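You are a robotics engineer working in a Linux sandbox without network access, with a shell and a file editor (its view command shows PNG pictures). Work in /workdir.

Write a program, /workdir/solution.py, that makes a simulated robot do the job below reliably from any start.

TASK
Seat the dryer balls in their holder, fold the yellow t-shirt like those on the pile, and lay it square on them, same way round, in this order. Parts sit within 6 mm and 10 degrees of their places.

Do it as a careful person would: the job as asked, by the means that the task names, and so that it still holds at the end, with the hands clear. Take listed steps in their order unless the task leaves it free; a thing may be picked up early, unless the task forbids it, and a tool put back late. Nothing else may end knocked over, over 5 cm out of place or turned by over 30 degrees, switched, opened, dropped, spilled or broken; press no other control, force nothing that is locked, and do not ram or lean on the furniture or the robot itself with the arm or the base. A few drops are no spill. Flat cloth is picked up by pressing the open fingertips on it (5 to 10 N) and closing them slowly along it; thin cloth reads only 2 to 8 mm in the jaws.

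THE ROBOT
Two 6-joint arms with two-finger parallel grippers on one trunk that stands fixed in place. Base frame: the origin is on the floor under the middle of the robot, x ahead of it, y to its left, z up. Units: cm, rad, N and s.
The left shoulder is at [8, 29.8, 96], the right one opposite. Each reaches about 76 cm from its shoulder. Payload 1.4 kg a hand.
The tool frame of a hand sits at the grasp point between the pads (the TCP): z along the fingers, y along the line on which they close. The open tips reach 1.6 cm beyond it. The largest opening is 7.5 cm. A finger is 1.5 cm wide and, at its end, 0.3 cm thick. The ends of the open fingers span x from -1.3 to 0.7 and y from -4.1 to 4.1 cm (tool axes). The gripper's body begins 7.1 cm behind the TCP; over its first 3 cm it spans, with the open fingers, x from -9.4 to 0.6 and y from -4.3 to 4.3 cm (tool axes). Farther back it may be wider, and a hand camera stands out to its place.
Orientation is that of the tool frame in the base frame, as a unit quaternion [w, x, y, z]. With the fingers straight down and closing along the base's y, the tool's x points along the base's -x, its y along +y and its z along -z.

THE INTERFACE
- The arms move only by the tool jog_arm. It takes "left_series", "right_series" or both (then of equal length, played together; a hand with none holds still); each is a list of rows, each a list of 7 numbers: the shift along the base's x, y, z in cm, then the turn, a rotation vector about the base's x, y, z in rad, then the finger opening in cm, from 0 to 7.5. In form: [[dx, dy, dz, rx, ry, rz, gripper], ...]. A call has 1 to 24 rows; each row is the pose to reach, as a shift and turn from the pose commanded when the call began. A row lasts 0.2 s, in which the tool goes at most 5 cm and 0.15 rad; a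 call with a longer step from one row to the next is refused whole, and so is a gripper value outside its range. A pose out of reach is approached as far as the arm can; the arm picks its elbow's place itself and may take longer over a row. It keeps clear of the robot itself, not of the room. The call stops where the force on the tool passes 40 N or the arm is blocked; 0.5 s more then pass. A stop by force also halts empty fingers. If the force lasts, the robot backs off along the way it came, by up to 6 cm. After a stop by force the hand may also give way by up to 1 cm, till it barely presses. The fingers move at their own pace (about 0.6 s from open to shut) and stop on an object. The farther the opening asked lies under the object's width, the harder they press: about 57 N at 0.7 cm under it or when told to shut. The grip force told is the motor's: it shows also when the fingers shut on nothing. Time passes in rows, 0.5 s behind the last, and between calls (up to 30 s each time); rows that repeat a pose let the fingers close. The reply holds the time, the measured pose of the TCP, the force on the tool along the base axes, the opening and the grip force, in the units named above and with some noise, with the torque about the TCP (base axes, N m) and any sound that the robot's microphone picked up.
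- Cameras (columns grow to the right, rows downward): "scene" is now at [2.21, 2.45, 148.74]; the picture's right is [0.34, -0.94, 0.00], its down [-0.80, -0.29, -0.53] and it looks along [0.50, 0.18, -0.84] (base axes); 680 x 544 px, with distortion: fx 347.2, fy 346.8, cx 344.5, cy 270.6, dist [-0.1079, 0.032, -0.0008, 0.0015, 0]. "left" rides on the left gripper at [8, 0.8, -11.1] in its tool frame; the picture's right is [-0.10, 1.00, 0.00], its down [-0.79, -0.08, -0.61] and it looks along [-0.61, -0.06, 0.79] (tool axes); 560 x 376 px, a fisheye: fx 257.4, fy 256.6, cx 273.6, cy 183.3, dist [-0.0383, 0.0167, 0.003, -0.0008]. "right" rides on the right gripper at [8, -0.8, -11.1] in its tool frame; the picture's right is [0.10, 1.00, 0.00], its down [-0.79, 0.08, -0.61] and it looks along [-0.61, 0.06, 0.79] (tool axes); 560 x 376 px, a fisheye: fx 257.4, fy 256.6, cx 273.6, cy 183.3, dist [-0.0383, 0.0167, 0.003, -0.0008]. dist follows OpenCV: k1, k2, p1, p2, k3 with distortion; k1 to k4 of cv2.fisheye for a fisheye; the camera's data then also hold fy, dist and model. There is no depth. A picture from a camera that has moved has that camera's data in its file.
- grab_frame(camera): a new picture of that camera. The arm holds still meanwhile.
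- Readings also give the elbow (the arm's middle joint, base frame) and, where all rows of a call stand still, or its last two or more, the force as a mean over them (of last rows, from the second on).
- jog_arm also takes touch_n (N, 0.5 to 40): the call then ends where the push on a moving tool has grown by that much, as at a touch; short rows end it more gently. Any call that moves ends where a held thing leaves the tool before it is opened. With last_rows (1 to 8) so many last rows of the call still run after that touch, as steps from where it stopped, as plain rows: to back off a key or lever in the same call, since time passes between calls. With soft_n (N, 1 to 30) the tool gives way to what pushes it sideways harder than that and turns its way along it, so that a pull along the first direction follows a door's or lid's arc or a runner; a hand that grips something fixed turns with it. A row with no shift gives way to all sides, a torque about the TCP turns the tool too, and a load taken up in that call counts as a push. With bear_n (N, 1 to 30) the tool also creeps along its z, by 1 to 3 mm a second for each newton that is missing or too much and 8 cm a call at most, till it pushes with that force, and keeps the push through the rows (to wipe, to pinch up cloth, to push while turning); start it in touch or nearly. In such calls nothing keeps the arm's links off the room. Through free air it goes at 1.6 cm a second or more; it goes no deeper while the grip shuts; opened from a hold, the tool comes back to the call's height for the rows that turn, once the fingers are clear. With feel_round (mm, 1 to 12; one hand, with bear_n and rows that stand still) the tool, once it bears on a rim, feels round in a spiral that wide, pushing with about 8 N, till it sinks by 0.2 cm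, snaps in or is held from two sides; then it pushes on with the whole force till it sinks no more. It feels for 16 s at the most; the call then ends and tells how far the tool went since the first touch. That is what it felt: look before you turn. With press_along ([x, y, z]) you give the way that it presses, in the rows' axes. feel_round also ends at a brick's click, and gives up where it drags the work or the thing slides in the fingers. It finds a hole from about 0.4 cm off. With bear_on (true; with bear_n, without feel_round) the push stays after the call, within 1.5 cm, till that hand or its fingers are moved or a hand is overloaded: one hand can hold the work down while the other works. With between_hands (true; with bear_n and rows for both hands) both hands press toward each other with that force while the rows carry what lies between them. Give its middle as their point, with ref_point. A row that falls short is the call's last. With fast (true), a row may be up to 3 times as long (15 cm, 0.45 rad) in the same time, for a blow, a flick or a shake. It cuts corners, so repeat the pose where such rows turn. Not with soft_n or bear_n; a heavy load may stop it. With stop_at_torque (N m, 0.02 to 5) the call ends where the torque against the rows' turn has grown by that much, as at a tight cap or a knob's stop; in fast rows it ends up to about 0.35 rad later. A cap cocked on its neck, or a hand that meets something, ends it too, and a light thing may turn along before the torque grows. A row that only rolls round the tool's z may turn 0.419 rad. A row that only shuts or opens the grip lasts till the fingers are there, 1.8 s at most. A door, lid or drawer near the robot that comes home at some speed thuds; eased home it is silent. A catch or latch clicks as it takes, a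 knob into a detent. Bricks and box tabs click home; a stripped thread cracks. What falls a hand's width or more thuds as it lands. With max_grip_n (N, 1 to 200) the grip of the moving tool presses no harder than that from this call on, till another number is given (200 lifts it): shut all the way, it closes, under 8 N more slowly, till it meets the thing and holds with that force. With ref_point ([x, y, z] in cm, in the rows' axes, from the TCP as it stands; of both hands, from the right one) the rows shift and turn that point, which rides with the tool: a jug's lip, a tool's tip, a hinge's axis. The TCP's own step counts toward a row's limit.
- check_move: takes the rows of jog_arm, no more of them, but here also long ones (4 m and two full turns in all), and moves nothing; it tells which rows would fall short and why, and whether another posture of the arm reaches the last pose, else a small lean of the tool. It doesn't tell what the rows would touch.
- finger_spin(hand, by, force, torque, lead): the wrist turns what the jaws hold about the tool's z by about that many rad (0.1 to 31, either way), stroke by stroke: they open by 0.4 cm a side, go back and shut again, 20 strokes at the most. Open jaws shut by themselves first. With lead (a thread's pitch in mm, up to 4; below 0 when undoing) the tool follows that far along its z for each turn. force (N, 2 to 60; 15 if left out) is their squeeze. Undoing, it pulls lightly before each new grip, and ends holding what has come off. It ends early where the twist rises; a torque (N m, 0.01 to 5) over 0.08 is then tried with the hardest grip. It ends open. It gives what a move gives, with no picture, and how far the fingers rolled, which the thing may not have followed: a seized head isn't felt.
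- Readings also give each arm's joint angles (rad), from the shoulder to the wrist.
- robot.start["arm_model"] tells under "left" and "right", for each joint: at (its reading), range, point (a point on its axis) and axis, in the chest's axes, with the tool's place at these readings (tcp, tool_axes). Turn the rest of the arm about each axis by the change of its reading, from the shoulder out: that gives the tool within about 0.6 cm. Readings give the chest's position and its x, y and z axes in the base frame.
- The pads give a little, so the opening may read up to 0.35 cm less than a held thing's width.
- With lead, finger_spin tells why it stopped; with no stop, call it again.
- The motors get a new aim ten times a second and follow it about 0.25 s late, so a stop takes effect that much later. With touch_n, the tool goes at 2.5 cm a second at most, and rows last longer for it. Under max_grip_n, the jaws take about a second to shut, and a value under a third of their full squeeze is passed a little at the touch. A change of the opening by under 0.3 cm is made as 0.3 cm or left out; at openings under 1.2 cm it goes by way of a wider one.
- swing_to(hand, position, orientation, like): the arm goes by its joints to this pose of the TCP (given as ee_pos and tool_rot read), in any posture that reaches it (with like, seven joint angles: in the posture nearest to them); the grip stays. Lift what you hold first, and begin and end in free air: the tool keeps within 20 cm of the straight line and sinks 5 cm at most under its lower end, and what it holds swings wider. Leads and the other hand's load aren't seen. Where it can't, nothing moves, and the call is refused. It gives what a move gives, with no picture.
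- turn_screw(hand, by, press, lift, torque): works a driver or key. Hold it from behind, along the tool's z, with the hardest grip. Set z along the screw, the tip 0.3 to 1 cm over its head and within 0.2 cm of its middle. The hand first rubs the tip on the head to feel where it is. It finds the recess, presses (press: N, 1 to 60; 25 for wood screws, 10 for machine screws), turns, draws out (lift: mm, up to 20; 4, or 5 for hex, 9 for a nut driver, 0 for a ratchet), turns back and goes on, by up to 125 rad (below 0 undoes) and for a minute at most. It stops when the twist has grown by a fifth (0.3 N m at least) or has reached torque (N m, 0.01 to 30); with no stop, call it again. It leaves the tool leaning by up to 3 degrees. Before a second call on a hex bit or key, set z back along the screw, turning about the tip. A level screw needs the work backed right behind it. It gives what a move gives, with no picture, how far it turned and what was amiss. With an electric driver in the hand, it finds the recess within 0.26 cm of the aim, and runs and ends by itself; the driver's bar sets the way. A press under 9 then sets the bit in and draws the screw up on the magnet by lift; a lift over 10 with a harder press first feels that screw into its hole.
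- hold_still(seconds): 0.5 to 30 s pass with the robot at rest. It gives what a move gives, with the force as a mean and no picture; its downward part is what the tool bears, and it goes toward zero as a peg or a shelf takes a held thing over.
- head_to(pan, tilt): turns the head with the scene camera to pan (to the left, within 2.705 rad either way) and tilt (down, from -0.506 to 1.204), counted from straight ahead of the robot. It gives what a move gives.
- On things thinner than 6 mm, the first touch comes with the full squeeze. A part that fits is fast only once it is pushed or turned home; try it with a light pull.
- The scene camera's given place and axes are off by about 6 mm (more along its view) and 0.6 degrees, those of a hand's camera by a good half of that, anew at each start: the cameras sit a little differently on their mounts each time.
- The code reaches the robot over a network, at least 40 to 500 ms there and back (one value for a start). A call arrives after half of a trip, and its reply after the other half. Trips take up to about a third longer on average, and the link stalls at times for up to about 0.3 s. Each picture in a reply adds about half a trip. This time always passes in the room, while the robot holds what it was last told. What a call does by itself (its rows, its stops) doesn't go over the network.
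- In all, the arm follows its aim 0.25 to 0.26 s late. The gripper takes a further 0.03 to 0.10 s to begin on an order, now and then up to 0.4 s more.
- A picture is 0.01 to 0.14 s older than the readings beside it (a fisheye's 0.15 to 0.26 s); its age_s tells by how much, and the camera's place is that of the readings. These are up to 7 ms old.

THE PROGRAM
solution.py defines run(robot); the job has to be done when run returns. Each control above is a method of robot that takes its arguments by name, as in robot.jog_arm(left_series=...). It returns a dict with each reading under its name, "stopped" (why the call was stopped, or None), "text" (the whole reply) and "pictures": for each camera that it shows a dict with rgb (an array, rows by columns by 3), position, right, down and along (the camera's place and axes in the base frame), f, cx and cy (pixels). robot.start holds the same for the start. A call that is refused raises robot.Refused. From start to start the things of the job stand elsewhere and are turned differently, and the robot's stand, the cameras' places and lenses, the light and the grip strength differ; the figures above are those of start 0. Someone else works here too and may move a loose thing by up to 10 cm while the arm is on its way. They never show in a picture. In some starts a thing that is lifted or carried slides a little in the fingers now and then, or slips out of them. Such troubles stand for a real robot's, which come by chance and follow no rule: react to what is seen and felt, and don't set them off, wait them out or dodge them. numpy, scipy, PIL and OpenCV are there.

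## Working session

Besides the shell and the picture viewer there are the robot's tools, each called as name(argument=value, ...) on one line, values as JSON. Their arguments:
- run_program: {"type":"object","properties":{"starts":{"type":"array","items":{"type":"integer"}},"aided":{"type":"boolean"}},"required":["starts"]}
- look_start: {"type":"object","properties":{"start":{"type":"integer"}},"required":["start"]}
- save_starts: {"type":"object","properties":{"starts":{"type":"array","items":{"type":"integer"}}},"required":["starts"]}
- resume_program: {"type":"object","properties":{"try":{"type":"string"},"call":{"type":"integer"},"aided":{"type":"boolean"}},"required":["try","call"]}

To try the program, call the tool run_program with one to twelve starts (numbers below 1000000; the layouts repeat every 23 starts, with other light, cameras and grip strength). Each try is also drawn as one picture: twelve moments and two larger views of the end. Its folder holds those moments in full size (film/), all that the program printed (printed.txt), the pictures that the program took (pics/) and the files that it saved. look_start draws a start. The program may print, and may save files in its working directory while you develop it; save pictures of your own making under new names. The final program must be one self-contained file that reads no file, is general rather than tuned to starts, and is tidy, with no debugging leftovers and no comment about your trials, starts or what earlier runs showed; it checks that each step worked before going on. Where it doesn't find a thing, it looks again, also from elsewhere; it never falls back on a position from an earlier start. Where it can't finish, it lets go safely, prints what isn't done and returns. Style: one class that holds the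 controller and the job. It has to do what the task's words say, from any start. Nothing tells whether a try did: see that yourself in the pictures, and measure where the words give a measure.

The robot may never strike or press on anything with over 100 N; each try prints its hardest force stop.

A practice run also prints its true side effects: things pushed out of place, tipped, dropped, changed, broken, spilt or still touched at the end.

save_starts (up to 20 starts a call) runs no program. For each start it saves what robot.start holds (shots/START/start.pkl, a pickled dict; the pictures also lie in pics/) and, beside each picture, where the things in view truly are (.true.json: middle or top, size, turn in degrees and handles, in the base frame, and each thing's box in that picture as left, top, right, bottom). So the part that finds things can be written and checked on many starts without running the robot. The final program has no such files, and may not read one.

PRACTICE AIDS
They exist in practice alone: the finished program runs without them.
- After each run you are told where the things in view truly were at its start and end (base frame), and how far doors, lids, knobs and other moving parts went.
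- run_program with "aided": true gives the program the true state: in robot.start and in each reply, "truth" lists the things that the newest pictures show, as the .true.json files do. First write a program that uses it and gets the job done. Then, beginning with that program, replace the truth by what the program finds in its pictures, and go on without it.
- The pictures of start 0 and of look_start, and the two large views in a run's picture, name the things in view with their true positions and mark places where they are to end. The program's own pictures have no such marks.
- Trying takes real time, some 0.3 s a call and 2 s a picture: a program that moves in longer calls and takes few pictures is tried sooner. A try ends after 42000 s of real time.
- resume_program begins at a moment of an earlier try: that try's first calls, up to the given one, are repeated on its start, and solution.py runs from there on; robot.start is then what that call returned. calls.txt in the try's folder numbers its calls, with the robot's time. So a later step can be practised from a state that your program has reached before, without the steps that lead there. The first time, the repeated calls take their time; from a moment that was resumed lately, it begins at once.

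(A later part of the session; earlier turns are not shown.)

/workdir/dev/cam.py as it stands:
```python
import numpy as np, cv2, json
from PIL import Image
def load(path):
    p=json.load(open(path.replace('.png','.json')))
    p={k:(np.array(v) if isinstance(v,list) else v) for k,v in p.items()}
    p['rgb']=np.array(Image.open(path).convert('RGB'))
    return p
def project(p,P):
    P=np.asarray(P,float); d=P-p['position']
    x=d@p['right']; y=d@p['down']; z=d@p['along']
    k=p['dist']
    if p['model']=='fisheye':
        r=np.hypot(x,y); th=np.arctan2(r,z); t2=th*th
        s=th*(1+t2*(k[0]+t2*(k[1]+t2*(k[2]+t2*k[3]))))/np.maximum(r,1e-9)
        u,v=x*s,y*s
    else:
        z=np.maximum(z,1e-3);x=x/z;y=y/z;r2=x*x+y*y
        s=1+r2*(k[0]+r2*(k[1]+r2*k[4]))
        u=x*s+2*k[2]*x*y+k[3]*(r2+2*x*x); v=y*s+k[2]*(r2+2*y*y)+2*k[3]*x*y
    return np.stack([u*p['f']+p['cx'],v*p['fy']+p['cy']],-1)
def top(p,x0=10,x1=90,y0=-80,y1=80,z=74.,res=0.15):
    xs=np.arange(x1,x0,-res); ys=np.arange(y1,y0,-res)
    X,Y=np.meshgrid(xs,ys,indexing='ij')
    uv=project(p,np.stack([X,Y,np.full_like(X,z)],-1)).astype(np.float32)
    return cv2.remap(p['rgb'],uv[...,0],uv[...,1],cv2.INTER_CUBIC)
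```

```bash
cd /workdir; cat src/c_see.py
```

```text
    # ------------------------------------------------------------------ seeing

    def look(self):
        """A new picture from the scene camera."""
        reply = self.robot.grab_frame(camera='scene')
        self.scene = develop(reply['pictures']['scene'])
        self.things = reply.get('truth') or []  #DBG
        if time.time() - self.t0 > 7200: raise RuntimeError('time')  #DBG

    def look_from(self, hand):
        """A new picture from a hand's camera, with the gripper and the lens's rim blanked out."""
        picture = self.robot.grab_frame(camera=hand)['pictures'][hand]
        rot, half = self.rot(hand), self.opening(hand) / 2
        tcp = self.tip(hand) - rot.apply(TIP)
        hidden = cv2.dilate((picture['rgb'].max(2) < 8).astype(np.uint8), np.ones((9, 9)))
        hidden[250:] = 1
        for side in (1, -1):
            finger = [(x, side * (half + y), 2.0) for x in (-1, 0.6) for y in (-0.45, 0.7)]
            finger += [(x, side * (half + y), -5) for x in (-3, 0.8) for y in (-0.4, 3.4)]
            corners = project(picture, tcp + rot.apply(finger)).astype(np.int32)
            cv2.fillConvexPoly(hidden, cv2.convexHull(corners), 1)
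        return develop(picture, hidden > 0)

    def search(self, finder, what):
        """What finder makes of the scene; where it finds nothing, the head turns and looks again."""
        found = finder()
        for pan in (0.0, -0.45, 0.45):
            if found is not None:
                break
            self.park(*HANDS)
            self.now = self.robot.head_to(pan=pan, tilt=HEAD_TILT)
            self.look()
            found = finder()
            self.now = self.robot.head_to(pan=0.0, tilt=HEAD_TILT)
        if found is None:
            raise RuntimeError(f'I cannot find {what}')
        return found

    def search_beside(self, hand, finder, what):
        """Searches for a thing that the hand may hide. It moves aside only then: a wall may be near."""
        found = finder()
        if hand not in self.wide and (found is None or SIDE[hand] * found.centre[1] > 38):
            self.wide.add(hand)
            self.park(hand)
            self.look()
            found = None
        return found or self.search(finder, what)

    def find_table(self):
        """The x of the table's front edge."""
        colour, xy = from_above(self.scene, 'colour', (12, -25), (55, 25), TABLE, 0.2)
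        light = np.median(np.nan_to_num(colour[..., 2], nan=-2), axis=1)
        rise = (light[6:] - light[:-6]) * (light[6:] > -0.3)
        return xy[rise.argmax() + 3, 0, 0] if rise.max() > 0.3 else None

    def patches(self, layer, z, gap):
        """The patches of one colour on the table, each as its points, the largest first."""
        values, xy = from_above(self.scene, layer, (self.edge - 1, -95),
                                (self.edge + TABLE_DEPTH, 85), z, 0.25)
        mask = ndimage.binary_opening(values > 0.5)
        labels, count = ndimage.label(ndimage.binary_dilation(mask, iterations=gap))
        return sorted((xy[mask & (labels == k + 1)] for k in range(count)), key=len, reverse=True)

    @staticmethod
    def fit_pose(score, centre, yaw, span, turn):
        """The centre and yaw near the given ones that score best, found from coarse to fine."""
        for half, step, swing in ((span, 0.4, turn), (0.4, 0.1, turn / 5)):
            centres = centre + grid(half, step)
            yaws = yaw + np.linspace(-swing, swing, 9)
            scores = np.array([score(centres, y) for y in yaws])
            i, j = np.unravel_index(scores.argmax(), scores.shape)
            centre, yaw = centres[j], yaws[i]
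        return SimpleNamespace(centre=centre, yaw=yaw, score=scores.max())

    @staticmethod
    def contrast(picture, layer, centres, yaw, points, normals, z, width=0.3):
        """For each centre, how much more of the layer lies inside each edge point than outside."""
        sides = []
        for offset in (-width, width):
            xy = centres[:, None] + placed(points + offset * normals, 0, yaw)
            sides.append(sample(picture, layer, level(xy, z)))
        return sides[0] - sides[1]

    def fit_holder(self, picture, centre, yaw, span, turn):
        """The holder's pose, by its outline and the rims of its empty cups."""
        long, wide = HOLDER_HALF
        edge = [((a, s * wide), (0, s)) for s in (1, -1) for a in np.linspace(-9.3, 9.3, 14)]
        edge += [((s * long, b), (s, 0)) for s in (1, -1) for b in np.linspace(-3, 3, 8)]
        points, normals = np.array(edge, float).transpose(1, 0, 2)
        sight = picture['position'][:2] - placed(points, centre, yaw)
        z = np.where((placed(normals, 0, yaw) * sight).sum(1) > 0, TABLE, HOLDER_TOP)
        spokes = np.array([toward(a) for a in range(0, 360, 24)] * 3)
        rims = spokes * CUP_RADIUS + np.repeat(CUPS, 15, axis=0)

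        def score(centres, angle):
            outline = self.contrast(picture, 'wood', centres, angle, points, normals, z)
            cups = self.contrast(picture, 'colour', centres, angle, rims, spokes, HOLDER_TOP)
            shade = np.clip(-cups[..., 2], -0.1, 0.4) * (abs(cups[..., 0]) < 0.12)
            return (np.nansum(outline, 1) + np.nansum(shade, 1)) / len(points)

        return self.fit_pose(score, centre, yaw, span, turn)

    def find_holder(self):
        fits = []
        for points in self.patches('wood', HOLDER_TOP, 5):
            if 40 < len(points) / 16 < 260:
                axis = np.linalg.eigh(np.cov(points.T))[1][:, 1]
                fits.append(self.fit_holder(self.scene, points.mean(0), heading(axis), 3.2, 10))
        best = max(fits, key=lambda fit: fit.score, default=None)
        if best is None or best.score < 0.3:
            return None
        best.cups = placed(CUPS, best.centre, best.yaw)
        wood = sample(self.scene, 'wood', level(best.cups[:, None] + grid(1, 0.5), SEATED_Z))
        best.empty = [k for k in range(len(CUPS)) if wood[k].mean() > 0.5]
        return best

    def holder_in_view(self, picture):
        """The holder as the left hand's camera sees it, or None if it is not where it stood."""
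        centre = self.holder.centre + self.shift_of('left')
        best = max((self.fit_holder(picture, start, self.holder.yaw, 3.2, 8)
                    for start in placed(CUPS, centre, self.holder.yaw)),
                   key=lambda fit: fit.score - 0.03 * norm(fit.centre - centre))
        note('  holder seen', best.centre - centre, best.yaw - self.holder.yaw, best.score)  #DBG
        return best if best.score > 0.2 and norm(best.centre - centre) < 3.2 else None

    def find_pile(self):
        """The pose of the pile's top shirt; its yaw points to the collar."""
        patches = self.patches('red', PILE_TOP - 1.1, 3)
        if not patches or len(patches[0]) / 16 < 200:
            return None
        points, directions = along_line(FOLDED_OUTLINE + [(a, -b) for a, b in FOLDED_OUTLINE[-2::-1]])
        normals = directions[:, ::-1] * (1, -1)
        spokes = np.array([toward(a) for a in range(120, 241, 15)])

        def score(centres, angle):
            outline = self.contrast(self.scene, 'red', centres, angle, points, normals, PILE_TOP - 1.1, 0.4)
            neck = self.contrast(self.scene, 'colour', centres, angle, vec(8, 0) + 4.2 * spokes, spokes,
                                 PILE_TOP - 1.1, 0.7)
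            shade = np.clip(-neck[..., 0] - neck[..., 2], -0.12, 0.12)
            return np.nansum(outline, 1) / len(points) + 1.5 * np.nansum(shade, 1) / len(spokes)

        best = max((self.fit_pose(score, patches[0].mean(0), yaw, 1.6, 15) for yaw in range(0, 360, 30)),
                   key=lambda fit: fit.score)
        best.yaw = wrap(best.yaw)
        return best if best.score > 0.5 else None

    @staticmethod
    def roundness(picture, centres, band=0.14, full=0.3):
        """For each centre, how well a grey ball there explains the picture (0 to 1)."""
        sight = unit(centres - picture['position'])
        first = unit(np.cross(sight, [0, 1, 0]))
        angles = np.linspace(0, 2 * np.pi, 20, endpoint=False)[:, None]
        ring = first[:, None] * np.cos(angles) + np.cross(sight, first)[:, None] * np.sin(angles)
        core, inner, outer = (sample(picture, 'colour', centres[:, None] + ring * k * BALL_RADIUS)
                              for k in (0.55, 1 - band, 1 + band))
        step = np.minimum(norm(outer - inner) / full, 1) - 0.3 * np.minimum(norm(inner - core) / 0.6, 1)
        grey = (norm(inner[..., :2]) < 0.17) & (core[..., 2] > -1.6) & (inner[..., 2] < 0)
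        return np.where(np.isnan(step), 0.25, step * grey).mean(1)

    def find_loose_balls(self):
        """The middles of the balls that lie on the table, at most one for each empty cup."""
        colour, xy = from_above(self.scene, 'colour', (self.edge, -85),
                                (self.edge + TABLE_DEPTH, 85), BALL_Z, 0.4)
        shade = colour[..., 2]
        spots = xy[(norm(colour[..., :2]) < 0.15) & (shade < -0.15) & (shade > -1.2)]
        spots = spots[norm(spots[:, None] - self.holder.cups).min(1) > 3]
        scores = self.roundness(self.scene, level(spots, BALL_Z))
        balls = []
        self.ball_scores = []  #DBG
        while len(balls) < len(self.holder.empty) and scores.max(initial=0) > (0.76 if balls else 0.55):
            near = level(spots[scores.argmax()] + grid(0.4, 0.1), BALL_Z)
            fine = self.roundness(self.scene, near)
            weight = np.maximum(fine - fine.max() + 0.05, 0)
            balls.append(weight @ near / weight.sum())
            self.ball_scores.append(round(float(scores.max()), 2))  #DBG
            scores[norm(spots - balls[-1][:2]) < 4] = 0
        self.ball_rest = scores.max(initial=0)  #DBG
        return balls or None

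    def ball_in_view(self, picture, place):
        """The middle of a ball near the place, by its direction and apparent size; or None."""
        spots = place + level(grid(3.6, 0.3), 0)
        scores = self.roundness(picture, spots)
        if scores.max() < 0.5:
            note('  no ball', scores.max())  #DBG
            return None
        rays = spots[scores.argmax()] + level(grid(0.6, 0.1), 0) - picture['position']
        centres = (picture['position'] + rays * np.linspace(0.9, 1.1, 17)[:, None, None]).reshape(-1, 3)
        best = centres[self.roundness(picture, centres, 0.04, 0.6).argmax()]
        note('  ball seen', spots[scores.argmax()] - place, scores.max(), 'fine', best - place)  #DBG
        return best

    def find_shirt(self, z=TABLE + 0.4):
        """The yellow shirt as it appears on the level z: points, outline, area and depth map."""
        step, low = 0.2, vec(self.edge - 8, -90)
        values, xy = from_above(self.scene, 'yellow', low, (self.edge + TABLE_DEPTH + 4, 60), z, step)
        mask = cv2.morphologyEx((values > 0.5).astype(np.uint8), cv2.MORPH_OPEN, np.ones((3, 3)))
        contours = cv2.findContours(mask, cv2.RETR_EXTERNAL, cv2.CHAIN_APPROX_NONE)[0]
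        contour = max(contours, key=cv2.contourArea, default=None)
        if contour is None or cv2.contourArea(contour) * step ** 2 < 100:
            return None
        mask = cv2.drawContours(mask * 0, [contour], -1, 1, -1) > 0
        depth = (ndimage.distance_transform_edt(mask) - ndimage.distance_transform_edt(~mask)) * step
        return SimpleNamespace(points=xy[mask], outline=low + contour[:, 0, ::-1] * step, z=z, low=low,
                               step=step, xy=xy, depth=depth, area=mask.sum() * step ** 2)

    def look_at_shirt(self, z=TABLE + 0.4):
        self.look()
        self.shirt = self.search(lambda: self.find_shirt(z), 'the yellow t-shirt')
        note('LOOK', self.now['t'], round(time.time() - self.t0), 'area', round(self.shirt.area), [{k: v for k, v in t.items() if k not in ('box', 'name')} for t in self.things if 'yellow' in t['name'] or ('red' in t['name'] and z > PILE_TOP)])  #DBG

    def depth_in_shirt(self, points):
        """How far inside the shirt's outline the points lie (below zero: outside)."""
        cells = np.moveaxis((points - self.shirt.low) / self.shirt.step, -1, 0)
        return ndimage.map_coordinates(self.shirt.depth, cells, order=1, mode='nearest')

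    def seen_shift(self, hand):
        """How far from its place in the scene picture a touching hand's camera sees the shirt's edge."""
        picture, tip, guess = self.look_from(hand), self.tip(hand), self.shift_of(hand)
        yellow, xy = from_above(picture, 'yellow', tip[:2] - 6.5, tip[:2] + 6.5, tip[2], 0.1)
        lit = sample(picture, 'colour', level(xy, tip[2]))[..., 2] > -1.3
        cloth = ndimage.binary_opening(yellow > 0.5)
        bare = ndimage.binary_opening((yellow < 0.5) & lit, iterations=2)
        edge = xy[cloth & ndimage.binary_dilation(bare, iterations=2) & (norm(xy - tip[:2]) < 6.5)]
        if len(edge) < 40:
            note('  shift', hand, 'no edge')  #DBG
            return None
        offsets = grid(3, 0.1)
        misfit = abs(self.depth_in_shirt(edge[::len(edge) // 60 + 1] - guess - offsets[:, None]) - 0.2)
        cost = np.minimum(misfit, 0.8).mean(1) + 0.025 * (offsets ** 2).sum(1)
        note('  shift', hand, guess, '+', offsets[cost.argmin()], 'n', len(edge), 'cost', cost.min())  #DBG
        return guess + offsets[cost.argmin()] if cost.min() < 0.45 else None

    def inside(self, point, depth):
        """The nearest point that lies that deep inside the shirt's outline, and clear of other things."""
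        deep = self.shirt.xy[self.shirt.depth > min(depth, self.shirt.depth.max() / 2)]
        return deep[(norm(deep - point) + 5 * np.maximum(0, 3.5 - self.room(deep))).argmin()]

    @staticmethod
    def outermost(points, direction, band=0.4):
        """The middle of those points that reach farthest in the direction."""
        extent = points @ unit(direction)
        return points[extent > extent.max() - band].mean(0)

    def heap_ends(self):
        """The heap's two protruding ends: a pointed one (sleeve) and a blunt one (collar)."""
        centre = self.shirt.points.mean(0)
        rays = self.shirt.outline - centre
        angles = np.round(heading(rays.T)).astype(int) % 360
        radius = np.zeros(360)
        np.maximum.at(radius, angles, norm(rays))
        radius = ndimage.maximum_filter1d(radius, 3, mode='wrap')
        pointed, blunt = (ndimage.gaussian_filter1d(radius, s, mode='wrap') for s in (3, 7))
        blunt -= 0.5 * ndimage.gaussian_filter1d(radius, 25, mode='wrap')
        collar, gap = max(itertools.product(range(360), range(110, 150)),
                          key=lambda c: blunt[c[0]] + pointed[c[0] - c[1]])
        return [centre + toward(a) * radius[a] for a in (collar - gap, collar)]

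    def axis_frame(self):
        """Axes of a shirt that lies straight: a runs from the middle of the hem to that of the collar."""
        frame = SimpleNamespace(origin=self.shirt.points.mean(0), yaw=180.0)
        for _ in range(2):
            outline = self.in_frame(frame, self.shirt.outline)
            sides = [(outline[side * outline[:, 1] > 2], side) for side in (1, -1)]
            hem = np.mean([self.outermost(half, vec(-1, 0.7 * side), 0.3) for half, side in sides], 0)
            neck = np.mean([self.outermost(half, vec(1, 0.2 * side), 0.3) for half, side in sides], 0)
            frame.origin, frame.yaw = placed(hem, frame.origin, frame.yaw), frame.yaw + heading(neck - hem)
        a, b = self.in_frame(frame, self.shirt.points).T
        frame.origin = placed((self.hem_line(a, b), 0), frame.origin, frame.yaw)
        frame.length = a.max() - 0.2 - self.hem_line(a, b)
        note('  axis', frame.origin, frame.yaw, 'L', frame.length, [(a, round(float(self.side_edge(frame, 'left', a - 1, a + 1)), 1), round(float(self.side_edge(frame, 'right', a - 1, a + 1)), 1)) for a in (2, 8, 14, 20, 26, 31)])  #DBG
        return frame

    @staticmethod
    def hem_line(a, b):
        """Where the middle of the hem lies among points of the shirt."""
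        middle = a[abs(b) < 4]
        return np.percentile(middle, 0.5) - 0.15 if len(middle) else 0.0

    def shirt_frame(self, yaw=180.0):
        """Axes of the shirt: a runs from the middle of the hem to the collar, b across it."""
        points, best = self.shirt.points, None
        for angle in yaw + np.arange(-30, 31.0):
            a, b = points @ toward(angle), points @ perp(toward(angle))
            hem = np.percentile(a, 0.5) - 0.15
            body = b[a < hem + 16]
            low, high = np.percentile(body, [0.7, 99.3]) + vec(-0.15, 0.15)
            fill = len(body) * self.shirt.step ** 2 / (16 * (high - low))
            if best is None or fill > best.fill:
                best = SimpleNamespace(origin=placed((hem, (low + high) / 2), 0, angle), yaw=angle,
                                       width=high - low, length=a.max() - 0.2 - hem, fill=fill)
        note('  frame', best.origin, best.yaw, 'W', best.width, 'L', best.length, 'fill', best.fill)  #DBG
        return best

    @staticmethod
    def in_frame(frame, points):
        return placed(points - frame.origin, 0, -frame.yaw)

    def yellow_in(self, frame):
        """Looks, and returns a and b of all that is yellow, though an arm may cut the shirt in parts."""
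        self.look()
        yellow, xy = from_above(self.scene, 'yellow', frame.origin - (45, 32), frame.origin + (10, 32),
                                TABLE + 0.6, 0.2)
        return self.in_frame(frame, xy[ndimage.binary_opening(yellow > 0.5)]).T

    def body_frame(self, sides):
        """Axes of the spread shirt, fitted to its outline on these sides; misfit tells how well."""
        half = np.concatenate([along_line(line)[0] for line in BODY_OUTLINE]) - (18, 0)
        points = np.concatenate([half * (1, -SIDE[side]) for side in sides])
        guess = self.axis_frame()
        middle = placed((18, 0), guess.origin, guess.yaw)
        points = points[placed(points, middle, guess.yaw)[:, 0] > self.edge + 0.5]

        def fitted(scale):
            def score(centres, yaw):
                depths = self.depth_in_shirt(centres[:, None] + placed(scale * points, 0, yaw))
                return -np.minimum(abs(depths), 1.5).mean(1)

            fit = self.fit_pose(score, middle, guess.yaw, 4, 10)
            return SimpleNamespace(origin=placed((-18 * scale, 0), fit.centre, fit.yaw), yaw=fit.yaw,
                                   misfit=-fit.score, length=SHIRT_LENGTH * scale)

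        frame = min(map(fitted, (0.99, 1.005, 1.02, 1.035)), key=lambda fit: fit.misfit)
        note('  body', frame.origin, frame.yaw, 'misfit', frame.misfit, frame.length)  #DBG
        return frame

    def packet_frame(self, yaw):
        """The rectangle round the folded shirt, its yaw within 45 degrees of the given one."""
        rays = (self.shirt.points - self.shirt.points.mean(0)) @ (1, 1j)
        yaw += (np.degrees(np.angle((rays ** 4).sum())) / 4 - yaw) % 90 - 45  # its corners set this phase
        local = placed(self.shirt.points, 0, -yaw)
        length, width = np.ptp(local, axis=0)
        centre = placed(np.percentile(local, (1.5, 98.5), axis=0).mean(0), 0, yaw)
        note('  packet', centre, yaw, 'L', length, 'W', width, 'fill', self.shirt.area / length / width)  #DBG
        return SimpleNamespace(origin=centre, yaw=yaw, length=length, width=width)
```

```bash
cd /workdir; head -c 29000 src/d_job.py
```

```text
    # ------------------------------------------------------------------ the dryer balls

    def survey(self):
        """Finds the table, the holder and the pile."""
        self.park(*HANDS)
        self.look()
        self.edge = self.edge or self.search(self.find_table, 'the table')
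        self.holder = self.search_beside('left', self.find_holder, 'the ball holder')
        self.pile = self.search_beside('right', self.find_pile, 'the pile')
        block = placed(grid(1, 0.125) * HOLDER_HALF, self.holder.centre, self.holder.yaw)
        stack = placed(grid(1, 0.25) * (9.5, 8.8), self.pile.centre, self.pile.yaw)
        self.obstacles = np.r_[level(block, SEATED_Z + BALL_RADIUS), level(stack, PILE_TOP)]
        note('SURVEY', self.now['t'], round(time.time() - self.t0), 'edge', self.edge, 'holder', self.holder.centre, self.holder.yaw, self.holder.score, 'pile', self.pile.centre, self.pile.yaw, self.pile.score)  #DBG

    def seat_balls(self):
        """Fills the holder's cups, looking at the table anew before each ball."""
        for _ in range(14):
            self.survey()
            if not self.holder.empty:
                return
            if self.holds_ball('left') or self.fetch_ball():
                self.seat_ball(max(self.holder.empty, key=lambda k: distance('left', self.holder.cups[k])))
        raise RuntimeError('the balls do not stay in their holder')

    def fetch_ball(self):
        """Takes a loose ball in the left hand, or brings it nearer with the right one."""
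        balls = self.search(self.find_loose_balls, 'a loose dryer ball')
        ball = min(balls, key=lambda b: distance('left', b))
        shirt = self.find_shirt(TABLE + 1)
        clutter = np.concatenate([self.obstacles[:, :2], *([] if shirt is None else [shirt.points[::20]]),
                                  *(b[:2] + grid(2, 2) for b in balls if b is not ball)])
        note('BALL', ball, 'of', len(balls), 'cups', self.holder.empty, self.ball_scores, self.ball_rest)  #DBG
        if distance('left', ball) < 56:
            return self.take_ball('left', ball, clutter)
        if self.take_ball('right', ball, clutter):
            spots = vec(self.edge + 22, 0) + grid(14, 2)
            room = norm(spots[:, None] - clutter).min(1)
            cost = np.maximum(distance('left', spots), distance('right', spots)) + 5 * np.maximum(0, 8 - room)
            place = at(spots[cost.argmin()] + self.shift_of('right'), BALL_Z + 0.1)
            rot = self.grip_rot('right', place, azimuth('right', place))
            self.move({'right': self.travel('right', at(place, 86), rot)})
            self.set_ball_down('right', place, rot)
        return False

    @staticmethod
    def grip_rot(hand, place, yaw):
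        rot = within_reach(hand, place - UP, orient(yaw))
        if rot is None:
            raise RuntimeError('a ball or its place is out of reach')
        return rot

    def holds_ball(self, hand):
        return self.aim[hand][2] == BALL_GRIP and self.opening(hand) > BALL_GRIP + 0.2

    def take_ball(self, hand, ball, clutter):
        """Grips the ball, with the fingers clear of the clutter round it, and lifts it."""
        def crowding(yaw):
            fingers = ball[:2] + np.outer([4.1, -4.1], perp(toward(yaw)))
            return 30 * max(0, 2.5 - norm(fingers[:, None] - clutter).min())

        facing = azimuth(hand, ball)
        yaw = min(facing + np.arange(-90, 91, 15), key=lambda y: crowding(y) + 0.2 * abs(y - facing))
        place = ball + at(self.shift_of(hand), 0)
        rot = self.grip_rot(hand, place, yaw)
        self.move({hand: self.travel(hand, place + 11 * UP, rot, 7.5) + [self.pose(hand, place + 5 * UP, rot)]})
        seen = self.ball_in_view(self.look_from(hand), place)
        if seen is None:
            return False
        if norm(seen - place) < 3:
            self.learn_shift(hand, (seen - ball)[:2])
        tip = seen + rot.apply(BALL_TO_TIP)
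        if not self.move({hand: [self.pose(hand, tip + 4 * UP, rot), self.pose(hand, tip, rot, None, 1.5)]}):
            return False
        note('  at ball', hand, self.tip(hand), 'want', tip, 'yaw', yaw - facing, 'tilt', tilt_of(rot), self.now[hand + '_contact_force'])  #DBG
        self.move({hand: [(tip, None, None)] + [(tip + 0.1 * k * UP, None, BALL_GRIP) for k in (1, 0, 1, 0)]
                   + [self.pose(hand, at(tip, 86), rot)]})
        note('  holding', self.opening(hand), self.now[hand + '_grip_force'])  #DBG
        return self.holds_ball(hand)

    def seat_ball(self, index):
        """Takes the ball over a cup, looks from the hand where the holder is, and sets the ball in."""
        cup = self.holder.cups[index] + self.shift_of('left')
        facing = azimuth('left', cup)
        askew = (self.holder.yaw - facing + 90) % 180 - 90
        rot = self.grip_rot('left', at(cup, BALL_Z), facing + askew - np.clip(askew, -35, 35))
        self.move({'left': self.travel('left', at(cup, 86), rot) + [self.pose('left', at(cup, 81), rot)]})
        seen = self.holder_in_view(self.look_from('left')) if self.holds_ball('left') else None
        if seen is not None:
            self.set_ball_down('left', at(placed(CUPS[index], seen.centre, seen.yaw), SEATED_Z + 0.4), rot)

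    def set_ball_down(self, hand, centre, rot):
        tip = centre + rot.apply(BALL_TO_TIP)
        self.move({hand: [self.pose(hand, tip + 3.5 * UP, rot), self.pose(hand, tip, rot, None, 1.2)]}, free=False)
        note('  down', self.tip(hand), 'want', tip, 'tilt', tilt_of(rot), self.now[hand + '_contact_force'], self.opening(hand))  #DBG
        self.move({hand: [(tip + 0.1 * k * UP, None, 6.5) for k in (1, 0, 1)]
                   + [self.pose(hand, at(tip, 86), rot, None, 3)]})

    # ------------------------------------------------------------------ spreading the shirt

    def choose_lane(self):
        """Where the shirt is to lie, collar toward the robot: the y of its middle, the x of its hem."""
        x, y = self.obstacles[:, :2].T

        def cost(place):
            lane, hem = place
            gap = (abs(y - lane) - np.interp(hem - x, [-8, -2, 16.5, 20], [0, 17, 17, 23])).min()
            reach, overhang = np.hypot(hem - 7.5, 18 + abs(lane)), self.edge + SHIRT_LENGTH - hem
            return (4 * max(0, 1.0 - gap) + 0.3 * max(0, 5 - gap) + 0.04 * lane ** 2 + 0.6 * max(0, 63 - hem)
                    + np.interp(reach, (56, 63, 73), (0, 3, 45)) + np.interp(overhang, (0, 4, 14), (0, 1.5, 30)))

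        self.lane, self.hem = min(itertools.product(np.arange(-20, 16.0), np.arange(58, 72.0)), key=cost)
        self.front = max(self.edge + 3.5, 28)
        note('LANE', self.lane, 'gap', (abs(y - self.lane) - np.interp(self.hem - x, [-8, -2, 16.5, 20], [0, 17, 17, 23])).min(), 'hem', self.hem, 'edge', self.edge, 'reach', np.hypot(self.hem - 7.5, 18 + abs(self.lane)))  #DBG

    def turn_heap(self):
        """Slides the heap into the lane, its sleeve to the left and its collar to the right."""
        goal = vec(self.front + 12, self.lane)
        for _ in range(3):
            centre = self.shirt.points.mean(0)
            turn = (235 - heading(self.heap_ends()[1] - centre) + 90) % 360 - 90
            note('HEAP', centre, 'turn', turn, 'goal', goal)  #DBG
            if abs(turn) < 25 and norm(centre - goal) < 7:
                return
            hand = min(HANDS, key=lambda h: max(distance(h, centre), distance(h, goal)))
            ends = [at(point + self.shift_of(hand), TABLE + 2.4) for point in (centre, goal)]
            turn = np.clip(1.15 * turn, -190, 190)
            yaw = (azimuth(hand, ends[0]) + azimuth(hand, ends[1]) - turn) / 2
            tilt = max(tilt_of(self.grip_rot(hand, end, y)) for end, y in zip(ends, (yaw, yaw + turn)))
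            path = []
            for slid, turned in ((0, 0), (0.3, 0.1), (0.55, 0.35), (0.8, 0.65), (1, 1)):
                tip = ends[0] + slid * (ends[1] - ends[0])
                path.append(self.pose(hand, tip, leaning(tilt, azimuth(hand, tip)) * orient(yaw + turned * turn)))
            self.move({hand: self.travel(hand, ends[0] + 9 * UP, path[0][1], 7.5) + [(*path[0], 2.5)]})
            self.move({hand: path[1:] + [self.pose(hand, ends[1] + 9 * UP, path[-1][1])]})
            self.park(hand)
            self.look_at_shirt(TABLE + 1)

    def lay_out(self, spots, across, profile, yaws, away, width=3.5):
        """Lifts the shirt by two spots and lays it down along a profile of (x, z); tells if it held.

        across gives each hand's distance to the left of the lane, away its move ahead and apart at the end.
        """
        routes = {hand: [at(spot, TABLE), at(spot, TABLE + 10)] + [vec(x, self.lane + y, z) for x, z in profile]
                  for hand, spot, y in zip(HANDS, spots, across)}
        note('LAY', spots, across)  #DBG
        poses = self.grasp(routes, dict(zip(HANDS, yaws)), width=width, span=60)
        if poses is None:
            return False
        held = self.draw(poses, 0, None, 4.6)
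        self.release(HANDS, (away[0], 0), away[1])
        return held

    def shake_out_heap(self):
        """Lifts the heap by its sleeve and collar, so that it falls open."""
        self.look_at_shirt(TABLE + 1)
        self.turn_heap()
        sleeve, collar = self.heap_ends()
        spots = [self.inside(sleeve, 1.2), collar + 2 * unit(self.shirt.points.mean(0) - collar)]
        near = self.front
        far = min(near + 34, 67)
        profile = [(far - 7, 112), (far, 106), (0.44 * near + 0.56 * far, 86), (near, TABLE + 1.2)]
        aside = np.clip(5 - self.room([(near + x, self.lane - 21) for x in (8, 16, 24)]).min(), 0, 4)
        return self.lay_out(spots, (aside + 9.5, aside - 9.5), profile, (30, 120), (-2, 2), width=4)

    def hang_by_sleeves(self, first):
        """Lifts the shirt by both sleeves and lays it down with the hem away from the robot."""
        outline = self.shirt.outline
        if first:
            beside = outline[norm(outline - self.outermost(outline, vec(-1.2, -1))) < 24]
            ends = [self.outermost(outline, vec(-1.2, 1)), self.outermost(beside, vec(0.3, -1))]
        else:
            ends = [self.outermost(outline, vec(-0.3, side)) for side in (1, -1)]
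        spots = [self.inside(end, 1.0) for end in ends]
        across = (19.5 - np.maximum(0, norm(np.subtract(spots, ends)) - 2)) * (1, -1)
        near = self.front
        far = min(near + 29, 67)
        profile = [(far - 7, 107), (far, 102), (near + 16, 85), (near, TABLE + 1.0)]
        return self.lay_out(spots, across, profile, (-45, 45), (0, 2.5))

    def hang_by_hem(self):
        """Lifts the shirt by the corners of its hem and draws it out flat, away from the robot."""
        frame = self.shirt_frame()
        outline = self.shirt.outline[self.in_frame(frame, self.shirt.outline)[:, 0] < 9]
        spots = [self.inside(self.outermost(outline, toward(frame.yaw + 180 + 45 * side), 0.2), 1.1)
                 for side in (1, -1)]
        near = max(self.hem - 44, 20)
        profile = [(near + 2, 114), (near, 104 if near < self.edge - 2 else 110),
                   (self.hem - 30, 96), (self.hem - 14, 83.5), (self.hem - 1, TABLE + 0.6)]
        half = min(norm(spots[0] - spots[1]) / 2 + 0.2, SHIRT_WIDTH / 2 - 0.7)
        return self.lay_out(spots, (half, -half), profile, (-75, 75), (1, 1))

    def lies_flat(self):
        frame = self.body_frame(HANDS)
        return frame.misfit < 0.42 and abs(frame.yaw - 180) < 15

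    def spread_shirt(self):
        """Brings the shirt from its heap to lying flat in the lane."""
        last = None
        for _ in range(11):
            self.look_at_shirt()
            if self.shirt.area < 0.4 * SHIRT_AREA:
                last = 'heap' if self.shake_out_heap() else None
            elif self.shirt.area > 0.85 * SHIRT_AREA and self.lies_flat():
                return
            elif last == 'sleeves':
                last = 'hem' if self.hang_by_hem() else last
            else:
                last = 'sleeves' if self.hang_by_sleeves(first=last == 'heap') else last
        raise RuntimeError('the t-shirt does not come to lie flat')

    # ------------------------------------------------------------------ folding the shirt

    def side_edge(self, frame, hand, low, high):
        """How far the shirt reaches toward the hand's side between two distances from the hem."""
        a, b = self.in_frame(frame, self.shirt.points).T
        return (-SIDE[hand] * b[(a > low) & (a < high)]).max(initial=0)

    def fold_spots(self, frame, side):
        """Where that side's hand pinches the hem's corner, and the other one the sleeve."""
        spots = self.shirt.xy[self.shirt.depth > 1.4]
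        a, b = (self.in_frame(frame, spots) * (1, -SIDE[side])).T
        hindrance = 3 * np.maximum(0, 3.5 - self.room(spots)) + 3 * np.maximum(0, self.edge + 2.5 - spots[:, 0])
        corner = 0.7 * a - b + 1.5 * np.maximum(0, distance(side, spots) - 62)
        sleeve = 0.4 * abs(a - 26.5) - b + 3 * np.maximum(0, distance(OTHER[side], spots) - 62)
        return {side: spots[(corner + hindrance).argmin()], OTHER[side]: spots[(sleeve + hindrance).argmin()]}

    def fold_routes(self, frame, side, spots):
        """Each hand's way over the fold line. The sleeve's has three more points, to where it waits."""
        mirror, routes = vec(1, -SIDE[side]), {}
        for hand, spot in spots.items():
            a, b = self.in_frame(frame, spot) * mirror
            if hand == side:
                end = min(2 * FOLD_LINE + 1.6 - b, b - 4)
                route = arc(b, end, 1.0, (35, 80, 130)) + [(end, 1.8)]
            else:
                wait, end = min(12.5, b - 3), min(2 * FOLD_LINE + 3.6 - b, b - 6)
                route = arc(b, wait, 0.9, (50, 100)) + [(wait, 2.8)]
                route += [(min(y, wait - 0.5), max(z, 3.5)) for y, z in arc(b, end, 0.62, (80, 110, 140))] + [(end, 2.6)]
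            routes[hand] = [at(placed((a, y) * mirror, frame.origin, frame.yaw), TABLE + z) for y, z in [(b, 0)] + route]
            note('SIDE', side, hand, a, b, end, 'r', distance(hand, spot))  #DBG
        return routes

    def draw_fold_in(self, frame, side, poses, lines):
        """Watches a side's fold, and draws each hand on until the fold lies on that hand's line."""
        inward, stations = at(placed((0, SIDE[side]), 0, frame.yaw), 0), np.arange(6, 33, 2)
        for limit in (4, 2.5):
            a, b = self.yellow_in(frame)
            edges = vec(*((-SIDE[side] * b[abs(a - station) < 1]).max(initial=0) for station in stations))
            seen = edges > max(np.percentile(edges, 75) - 2.5, 4)
            note('  fold edge', edges, [self.tip(h) for h in poses])  #DBG
            if seen.sum() < 6:
                return
            fold = np.polyfit(stations[seen], edges[seen], 1)
            more = {hand: np.clip(2 * (np.polyval(fold, 4 if hand == side else 28) - 0.2 - line), 0, limit)
                    for hand, line in lines.items() if hand in poses}
            note('  more', more, lines)  #DBG
            if max(more.values()) < 0.8:
                return
            poses = {hand: [(path[-1][0] + more[hand] * inward, path[-1][1])] for hand, path in poses.items()}
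            if not self.draw(poses, 0, None, 1.5):
                return
        a, b = self.yellow_in(frame); note('  fold edge', vec(*((-SIDE[side] * b[abs(a - k) < 1]).max(initial=0) for k in stations)))  #DBG

    def fold_side(self, frame, side, lines):
        """Folds one side in to the hands' lines. The sleeve is first turned out of the other arm's way."""
        across, inward = OTHER[side], placed((0, SIDE[side]), 0, frame.yaw)
        spots = {hand: spot for hand, spot in self.fold_spots(frame, side).items() if hand in lines}
        routes = self.fold_routes(frame, side, spots)
        together = {hand: route[-5:] for hand, route in routes.items()}
        tips, rots = self.plan(together, {hand: azimuth(hand, route[0]) for hand, route in together.items()}, None, 30)
        if rots is None:
            return
        poses = {}
        if across in lines:
            lifted = self.grasp({across: routes[across][:4]}, {across: azimuth(across, spots[across])}, width=3.2)
            if lifted is None:
                return
            sleeve = list(zip(tips[across][1:-1] - tips[across][1] + lifted[across][-1][0], rots[across][1:-1]))
            self.draw({across: lifted[across][:-1] + sleeve[:1]}, 0, None, 3)
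            poses[across] = sleeve[1:]
        if side in lines and self.holds_cloth(poses):
            poses.update(self.take_hold({side: spots[side]}, tips, rots, 3.2) or {})
        if self.holds_cloth(lines) and self.draw(poses, 0, None, 2.5):
            self.draw_fold_in(frame, side, poses, lines)
        if poses:
            if START // 2 % 2: return self.release(poses, inward)  #DBG
            self.release(poses, 2.5 * inward, brush=True)

    def bring_sleeve_near(self, frame, side):
        """Slides the shirt sideways if that sleeve is too far from the hand across; tells if it was."""
        mirror, across = vec(1, -SIDE[side]), OTHER[side]
        sleeve, way = placed((27, 17) * mirror, frame.origin, frame.yaw), vec(0, -SIDE[side])
        leading = placed([(a, -FOLD_LINE) for a in range(0, 38, 3)] * mirror, frame.origin, frame.yaw)
        gone = 0
        while distance(across, sleeve + gone * way) > 60.5 and self.room(leading + gone * way).min() > 3:
            gone += 0.5
        if gone < 3.5:
            return False
        spots = {hand: placed(spot * mirror, frame.origin, frame.yaw) for hand, spot in ((side, (5, 1)), (across, (28, -4)))}
        self.slide(spots, {hand: azimuth(hand, spot) for hand, spot in spots.items()}, gone * way)
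        return True

    def fold_sides(self):
        """Folds both sides in, so that a straight strip is left."""
        order = HANDS if self.lane < 0 else HANDS[::-1]
        for k, side in enumerate(order):
            frame = self.body_frame(order[k:])
            if k and self.bring_sleeve_near(frame, side):
                self.look_at_shirt()
                frame = self.body_frame([side])
            parts = {side: (1, 7), OTHER[side]: (24, 32)}
            first = {hand: self.side_edge(frame, OTHER[side], *part) if k else FOLD_LINE for hand, part in parts.items()}
            lines = {hand: FOLD_LINE + np.clip(0.7 * (FOLD_LINE - edge), -1.2, 1.2) for hand, edge in first.items()}
            for _ in range(3):
                self.fold_side(frame, side, lines)
                self.look_at_shirt()
                note('  edges', vec(*(self.side_edge(frame, side, k - 1, k + 1) for k in range(2, 33, 2))), vec(*(self.side_edge(frame, OTHER[side], k - 1, k + 1) for k in (2, 9, 18, 28))))  #DBG
                excess = {hand: self.side_edge(frame, side, *parts[hand]) - line for hand, line in lines.items()}
                lines = {hand: line for hand, line in lines.items() if excess[hand] > 2.4}
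                if not lines:
                    break
            if max(excess.values()) > 4:
                raise RuntimeError('a side of the t-shirt does not fold in')

    def shoulder_spots(self, frame):
        """Where to pinch the strip on either side of its collar: far enough apart for both hands."""
        left, right = (self.side_edge(frame, hand, frame.length - 7, frame.length - 4) for hand in HANDS)
        half, spots = np.clip((left + right) / 2 - 1.7, 5.8, 7.0), {}
        for hand in HANDS:
            line = placed([(a, (right - left) / 2 - SIDE[hand] * half) for a in frame.length - np.arange(0, 4, 0.1)],
                          frame.origin, frame.yaw)
            depths = self.depth_in_shirt(line)
            inset = 2.2
            inset = (2.2, 3.3)[START % 2]  #DBG
            spots[hand] = line[np.argmax(depths >= min(0.1, depths.max()))] - inset * toward(frame.yaw)
        return spots

    def fold_in_half(self, frame):
        """Lifts the strip by its shoulders, draws it nearer, and lays them over on the hem."""
        nearest = frame.origin[0] - SHIRT_LENGTH + 2.5
        short = max(self.edge + 2.5, 26.5) - nearest
        if short > 0:
            spots = {hand: placed((14, -5.8 * SIDE[hand]), frame.origin, frame.yaw) for hand in HANDS}
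            yaws = {hand: frame.yaw - 180 - 55 * SIDE[hand] for hand in HANDS}
            return self.slide(spots, yaws, -min(short + 1.5, 12) * toward(frame.yaw))
        pull = max(0, min(frame.origin[0] - 57, nearest - 24, frame.origin[0] - self.edge - 23))
        routes = {}
        for hand, spot in self.shoulder_spots(frame).items():
            start, b = self.in_frame(frame, spot)
            end = pull + frame.length - start
            route = [(start + min(pull, 1.5) - 0.5, 4), (start + pull - 2.2, 7)]
            route += arc(start + pull, end, 0.6, (60, 90, 120, 150)) + [(end, 2.6)]
            taut = b - SIDE[hand] * np.linspace(0.6, 1.3, len(route))
            routes[hand] = [at(spot, TABLE)] + [at(placed((a, y), frame.origin, frame.yaw), TABLE + z)
                                                for (a, z), y in zip(route, taut)]
            note('HALF', hand, frame.length, 'pull', pull, start, b)  #DBG
        poses = self.grasp(routes, {hand: frame.yaw - 180 - 75 * SIDE[hand] for hand in HANDS}, None, 4.2, 15)
        for hand in HANDS: self.look_from(hand)  #DBG
        if poses is None:
            return None
        if self.draw(poses, 0, 2, 3.5):
            a, b = self.yellow_in(frame)
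            hem = self.hem_line(a, b)
            corners = np.percentile(b[a < hem + 4], (1, 99))
            note('  hem', hem - pull, corners)  #DBG
            offset = np.clip((hem - pull, corners.mean() - 0.5), -3, 3)
            self.draw(poses, 2, None, 3.5, placed(offset, 0, frame.yaw))
            self.look()  #DBG
        return self.release(HANDS, (4, 0), 1, brush=True)

    def fold_shirt(self):
        self.choose_lane()
        self.spread_shirt()
        self.fold_sides()
        for _ in range(4):
            self.fold_in_half(self.axis_frame())
            self.look_at_shirt(TABLE + 0.8)
            self.packet_frame(0)  #DBG
            if np.ptp(self.shirt.points[:, 0]) < 28:
                return
        raise RuntimeError('the t-shirt does not fold in half')

    # ------------------------------------------------------------------ the pile

    def drag_onto_pile(self, packet):
        """Lifts the folded shirt by a corner of its fold and draws it onto the pile."""
        pile = self.pile
        spot = self.inside(placed((-packet.length / 2, -packet.width / 2), packet.origin, packet.yaw), 1.1)
        goal = placed(self.in_frame(packet, spot), pile.centre, pile.yaw)
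        back, first, turn = unit(pile.centre - goal), heading(spot - packet.origin), wrap(pile.yaw - packet.yaw)
        lift = 14.5
        points, headings, gone = towing_path(
            spot, first, goal + 0.6 * (lift - 4) * back, first + turn,
            lambda p: (distance('right', p) < 69) & (p[:, 0] < self.edge + TABLE_DEPTH - 7))
        points[:, 0] = np.minimum(points[:, 0], self.edge + TABLE_DEPTH - 5)
        heights = np.minimum(np.interp(gone, (0, 6, 14, 20), (4.5, 9, 15, lift)),
                             np.interp(gone[-1] - gone, (22, 32), (lift, 13)))
        route = [at(spot, TABLE), *level(points, TABLE + heights)]
        route += [at(goal + k * back, PILE_TOP + z) for k, z in ((4.5, 7.5), (1.5, 3), (0, 1.5))]
        turns = [about_z(angle - first) for angle in (first, *headings)] + [about_z(turn)] * 3
        note('DRAG', spot, goal, 'turn', turn, 'lift', lift)  #DBG
        poses = self.grasp({'right': route}, {'right': wrap(first + 90)}, turns, width=4, roll=6)
        if poses is None:
            return False
        for k in (-6, -3):  #DBG
            self.draw(poses, 0, k, 2.5); self.look(); poses = {'right': poses['right'][k:]}  #DBG
        held = self.draw(poses, 0, None, 2.5) and self.square_on_pile(poses, back)
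        self.release(['right'], -1.5 * back, brush=True)
        return held

    def square_on_pile(self, poses, back):
        """Looks how the held shirt lies on the pile, and lifts, draws and lays its corner till it is square."""
        moved = np.zeros(2)
        for _ in range(3):
            self.look_at_shirt(PILE_TOP + 1.2)
            packet = self.packet_frame(self.pile.yaw)
            off, askew = packet.origin - self.pile.centre, np.radians(packet.yaw - self.pile.yaw)
            short, aside = off @ back, 15 * askew - 0.5 * off @ perp(back)
            note('WATCH', placed(off, 0, -self.pile.yaw), np.degrees(askew), packet.length, packet.width, 'short', short, 'aside', aside)  #DBG
            if short < 0.6 and abs(aside) < 0.8:
                break
            moved += np.clip(aside, -3, 3) * perp(back) - np.clip(short, -1, 3.5) * back
            if not self.draw(poses, -3, None, 2, moved):
                return False
        return True

    def stack_shirt(self):
        for _ in range(3):
            self.survey()
            self.shirt = self.search(lambda: self.find_shirt(TABLE + 1.2), 'the folded t-shirt')
            if self.drag_onto_pile(self.packet_frame(0)):
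                break
        self.look_at_shirt(PILE_TOP + 1.2)
        packet = self.packet_frame(self.pile.yaw)
        note('RESULT', placed(packet.origin - self.pile.centre, 0, -self.pile.yaw), packet.yaw - self.pile.yaw, packet.length, packet.width)  #DBG

    # ------------------------------------------------------------------ the whole job

    def let_go(self):
        """Sets down what the hands still hold and takes them away."""
        for hand in HANDS:
            if self.holds_ball(hand):
                place = vec(self.edge + 8, 15 * SIDE[hand], BALL_Z + 0.1)
                rot = orient(azimuth(hand, place))
                self.move({hand: self.travel(hand, at(place, 86), rot)})
                self.set_ball_down(hand, place, rot)
        self.move({hand: [(None, None, 6.5)] * 3 for hand in HANDS})
        self.park(*HANDS)

    def run(self):
        steps = [('seat the dryer balls', self.seat_balls), ('fold the t-shirt', self.fold_shirt),
                 ('lay it on the pile', self.stack_shirt)]
        self.now = self.robot.head_to(pan=0.0, tilt=HEAD_TILT)
        steps = trial(self, steps)  #DBG
        for done, (_, step) in enumerate(steps):
            try:
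                step()
            except (RuntimeError, self.robot.Refused) as trouble:
                self.let_go()
                print(f'Not done: {", ".join(name for name, _ in steps[done:])}; {trouble}.')
                note('FAILED', trouble)  #DBG
                return
        print('Done.')


def trial(job, steps): return steps  #DBG
def run(robot):
    LaundryJob(robot).run()
```

```bash
cd /workdir; tail -c +29001 src/d_job.py
```

```text
(no output)
```

```bash
cd /workdir; sed -n 58,100p src/b_move.py; ls dev; cat dev/mockall.sh; cat dev/ed.py; cat build.py
```

```text
        return {hand: path[1:] for hand, path in poses.items()}

    def move(self, paths, speed=4.7, free=True):
        """Takes the hands through their way points (tip, rot, opening[, speed]); None keeps a value.

        free tells that the hands end in the air. Returns False if they ran into something.
        """
        poses = self.steps(paths, speed)
        while any(poses.values()):
            part = {hand: path[:24] for hand, path in poses.items()}
            self.now = self.robot.jog_arm(**self.series(part))
            done, stopped = len(part[next(iter(part))]), self.now['stopped']
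            if stopped:
                done = 1 + np.argmin(sum(norm([pose[0] for pose in path] - self.tip(hand))
                                         for hand, path in part.items()))
            self.aim.update({hand: path[done - 1] for hand, path in part.items()})
            poses = {hand: path[done:] for hand, path in poses.items()}
            if stopped or any('reach' in key for key in self.now):
                note('  STOPPED', self.now['t'], stopped, [(k, v) for k, v in self.now.items() if 'reach' in k], [self.tip(h) for h in paths])  #DBG
                for hand in paths:
                    self.aim[hand] = (self.tip(hand) - self.sag[hand], self.rot(hand), self.aim[hand][2])
                if stopped and 'left the' not in stopped:
                    return False
                poses = self.steps({hand: [(tip + self.sag[hand], rot, grip) for tip, rot, grip in path]
                                    for hand, path in poses.items()}, 4.7)
        for hand in paths if free else ():
            tip, rot, grip = self.aim[hand]
            self.sag[hand] = self.tip(hand) - tip
            if (self.rot(hand) * rot.inv()).magnitude() > 0.1:
                note('  ROT OFF', hand, (self.rot(hand) * rot.inv()).magnitude())  #DBG
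                self.aim[hand] = (tip, self.rot(hand), grip)
        return True

    @staticmethod
    def pose(hand, tip, rot, opening=None, *speed):
        """A way point that is tilted further where reach needs it, and clear of the trunk."""
        tilted = within_reach(hand, tip, rot) if posture(hand, tip, rot)[0] < 0.03 else None
        rot = rot if tilted is None else tilted
        return (tip + vec(max(0, 1.3 - trunk_gap(tip, rot)), 0, 0), rot, opening, *speed)

    def travel(self, hand, tip, rot, opening=None, start=None):
        """Way points round the shoulder to a pose in the air, which keep the wrist off its stop."""
        first, last = (vec(azimuth(hand, point), distance(hand, point), point[2],
__pycache__
base.py
big.py
cam.py
core.py
data.py
e1.py
e10.py
e11.py
e12.py
e13.py
e14.py
e15.py
e16.py
e17.py
e2.py
e3.py
e4.py
e5.py
e6.py
e7.py
e8.py
e9.py
ed.py
ends.py
f1.py
final.py
flats.py
half.py
halfpinch.py
k1.py
k2.py
k3.py
lanes.py
layouts.py
lib.py
log.sh
m4.py
mock.py
mock2.py
mockall.sh
packs.py
pf.py
pinches.py
pk.py
probe.py
probe2.py
probe3.py
probe4.py
probe5.py
probe6.py
roll.py
shadow.py
shear.py
sheet.py
sides.py
sim
spread.py
stage.py
t1.py
t2.py
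t3.py
t4.py
t5.py
tops.py
tv.py
zerr.py
cd /workdir; python3 build.py; (python3 dev/mock2.py 0 1 2 3 4 5 6 7 8 9 10 11 > /tmp/m1 2>&1 &  python3 dev/mock2.py 12 13 14 15 16 17 18 19 20 21 22 > /tmp/m2 2>&1; wait); cat /tmp/m1 /tmp/m2 | sed 's/np.float64//g; s/array//g; s/  */ /g' | cut -c1-150 | grep -v -E '^Done|cpu' | tr '\n' ';' | sed 's/==/\n/g'
def sub(f,a,b):
    f='/workdir/src/'+f; s=open(f).read(); assert s.count(a)==1,(f,a,s.count(a)); open(f,'w').write(s.replace(a,b))
def between(f,a,b,new):
    f='/workdir/src/'+f; s=open(f).read(); i=s.index(a); j=s.index(b,i+1); open(f,'w').write(s[:i]+new+s[j:])
"""build.py [final|trial.py]"""
import sys
s=''.join(open(f'/workdir/src/{n}.py').read() for n in ('a_head','b_move','c_see','d_job')).replace('\n\nclass Laundry','\n\n\nclass Laundry').replace('\n\n\n\nclass','\n\n\nclass')
if sys.argv[1:]==['final']: s=''.join(l for l in s.splitlines(True) if not l.rstrip().endswith('#DBG'))
elif sys.argv[1:]: s+='\n'+open(sys.argv[1]).read()
open('/workdir/solution.py','w').write(s)
```

```bash
cd /workdir; S=310 python3 dev/spread.py 044; ls runs | tail -30
```

```text
042_start334
042_start336
042_start338
042_start340
042_start343
042_start344
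043_start346
043_start347
043_start348
043_start351
043_start352
043_start355
043_start356
043_start358
043_start359
043_start362
043_start363
043_start366
044_start370
044_start373
044_start376
044_start377
044_start380
044_start383
044_start384
044_start387
044_start388
044_start390
044_start391
044_start395
```

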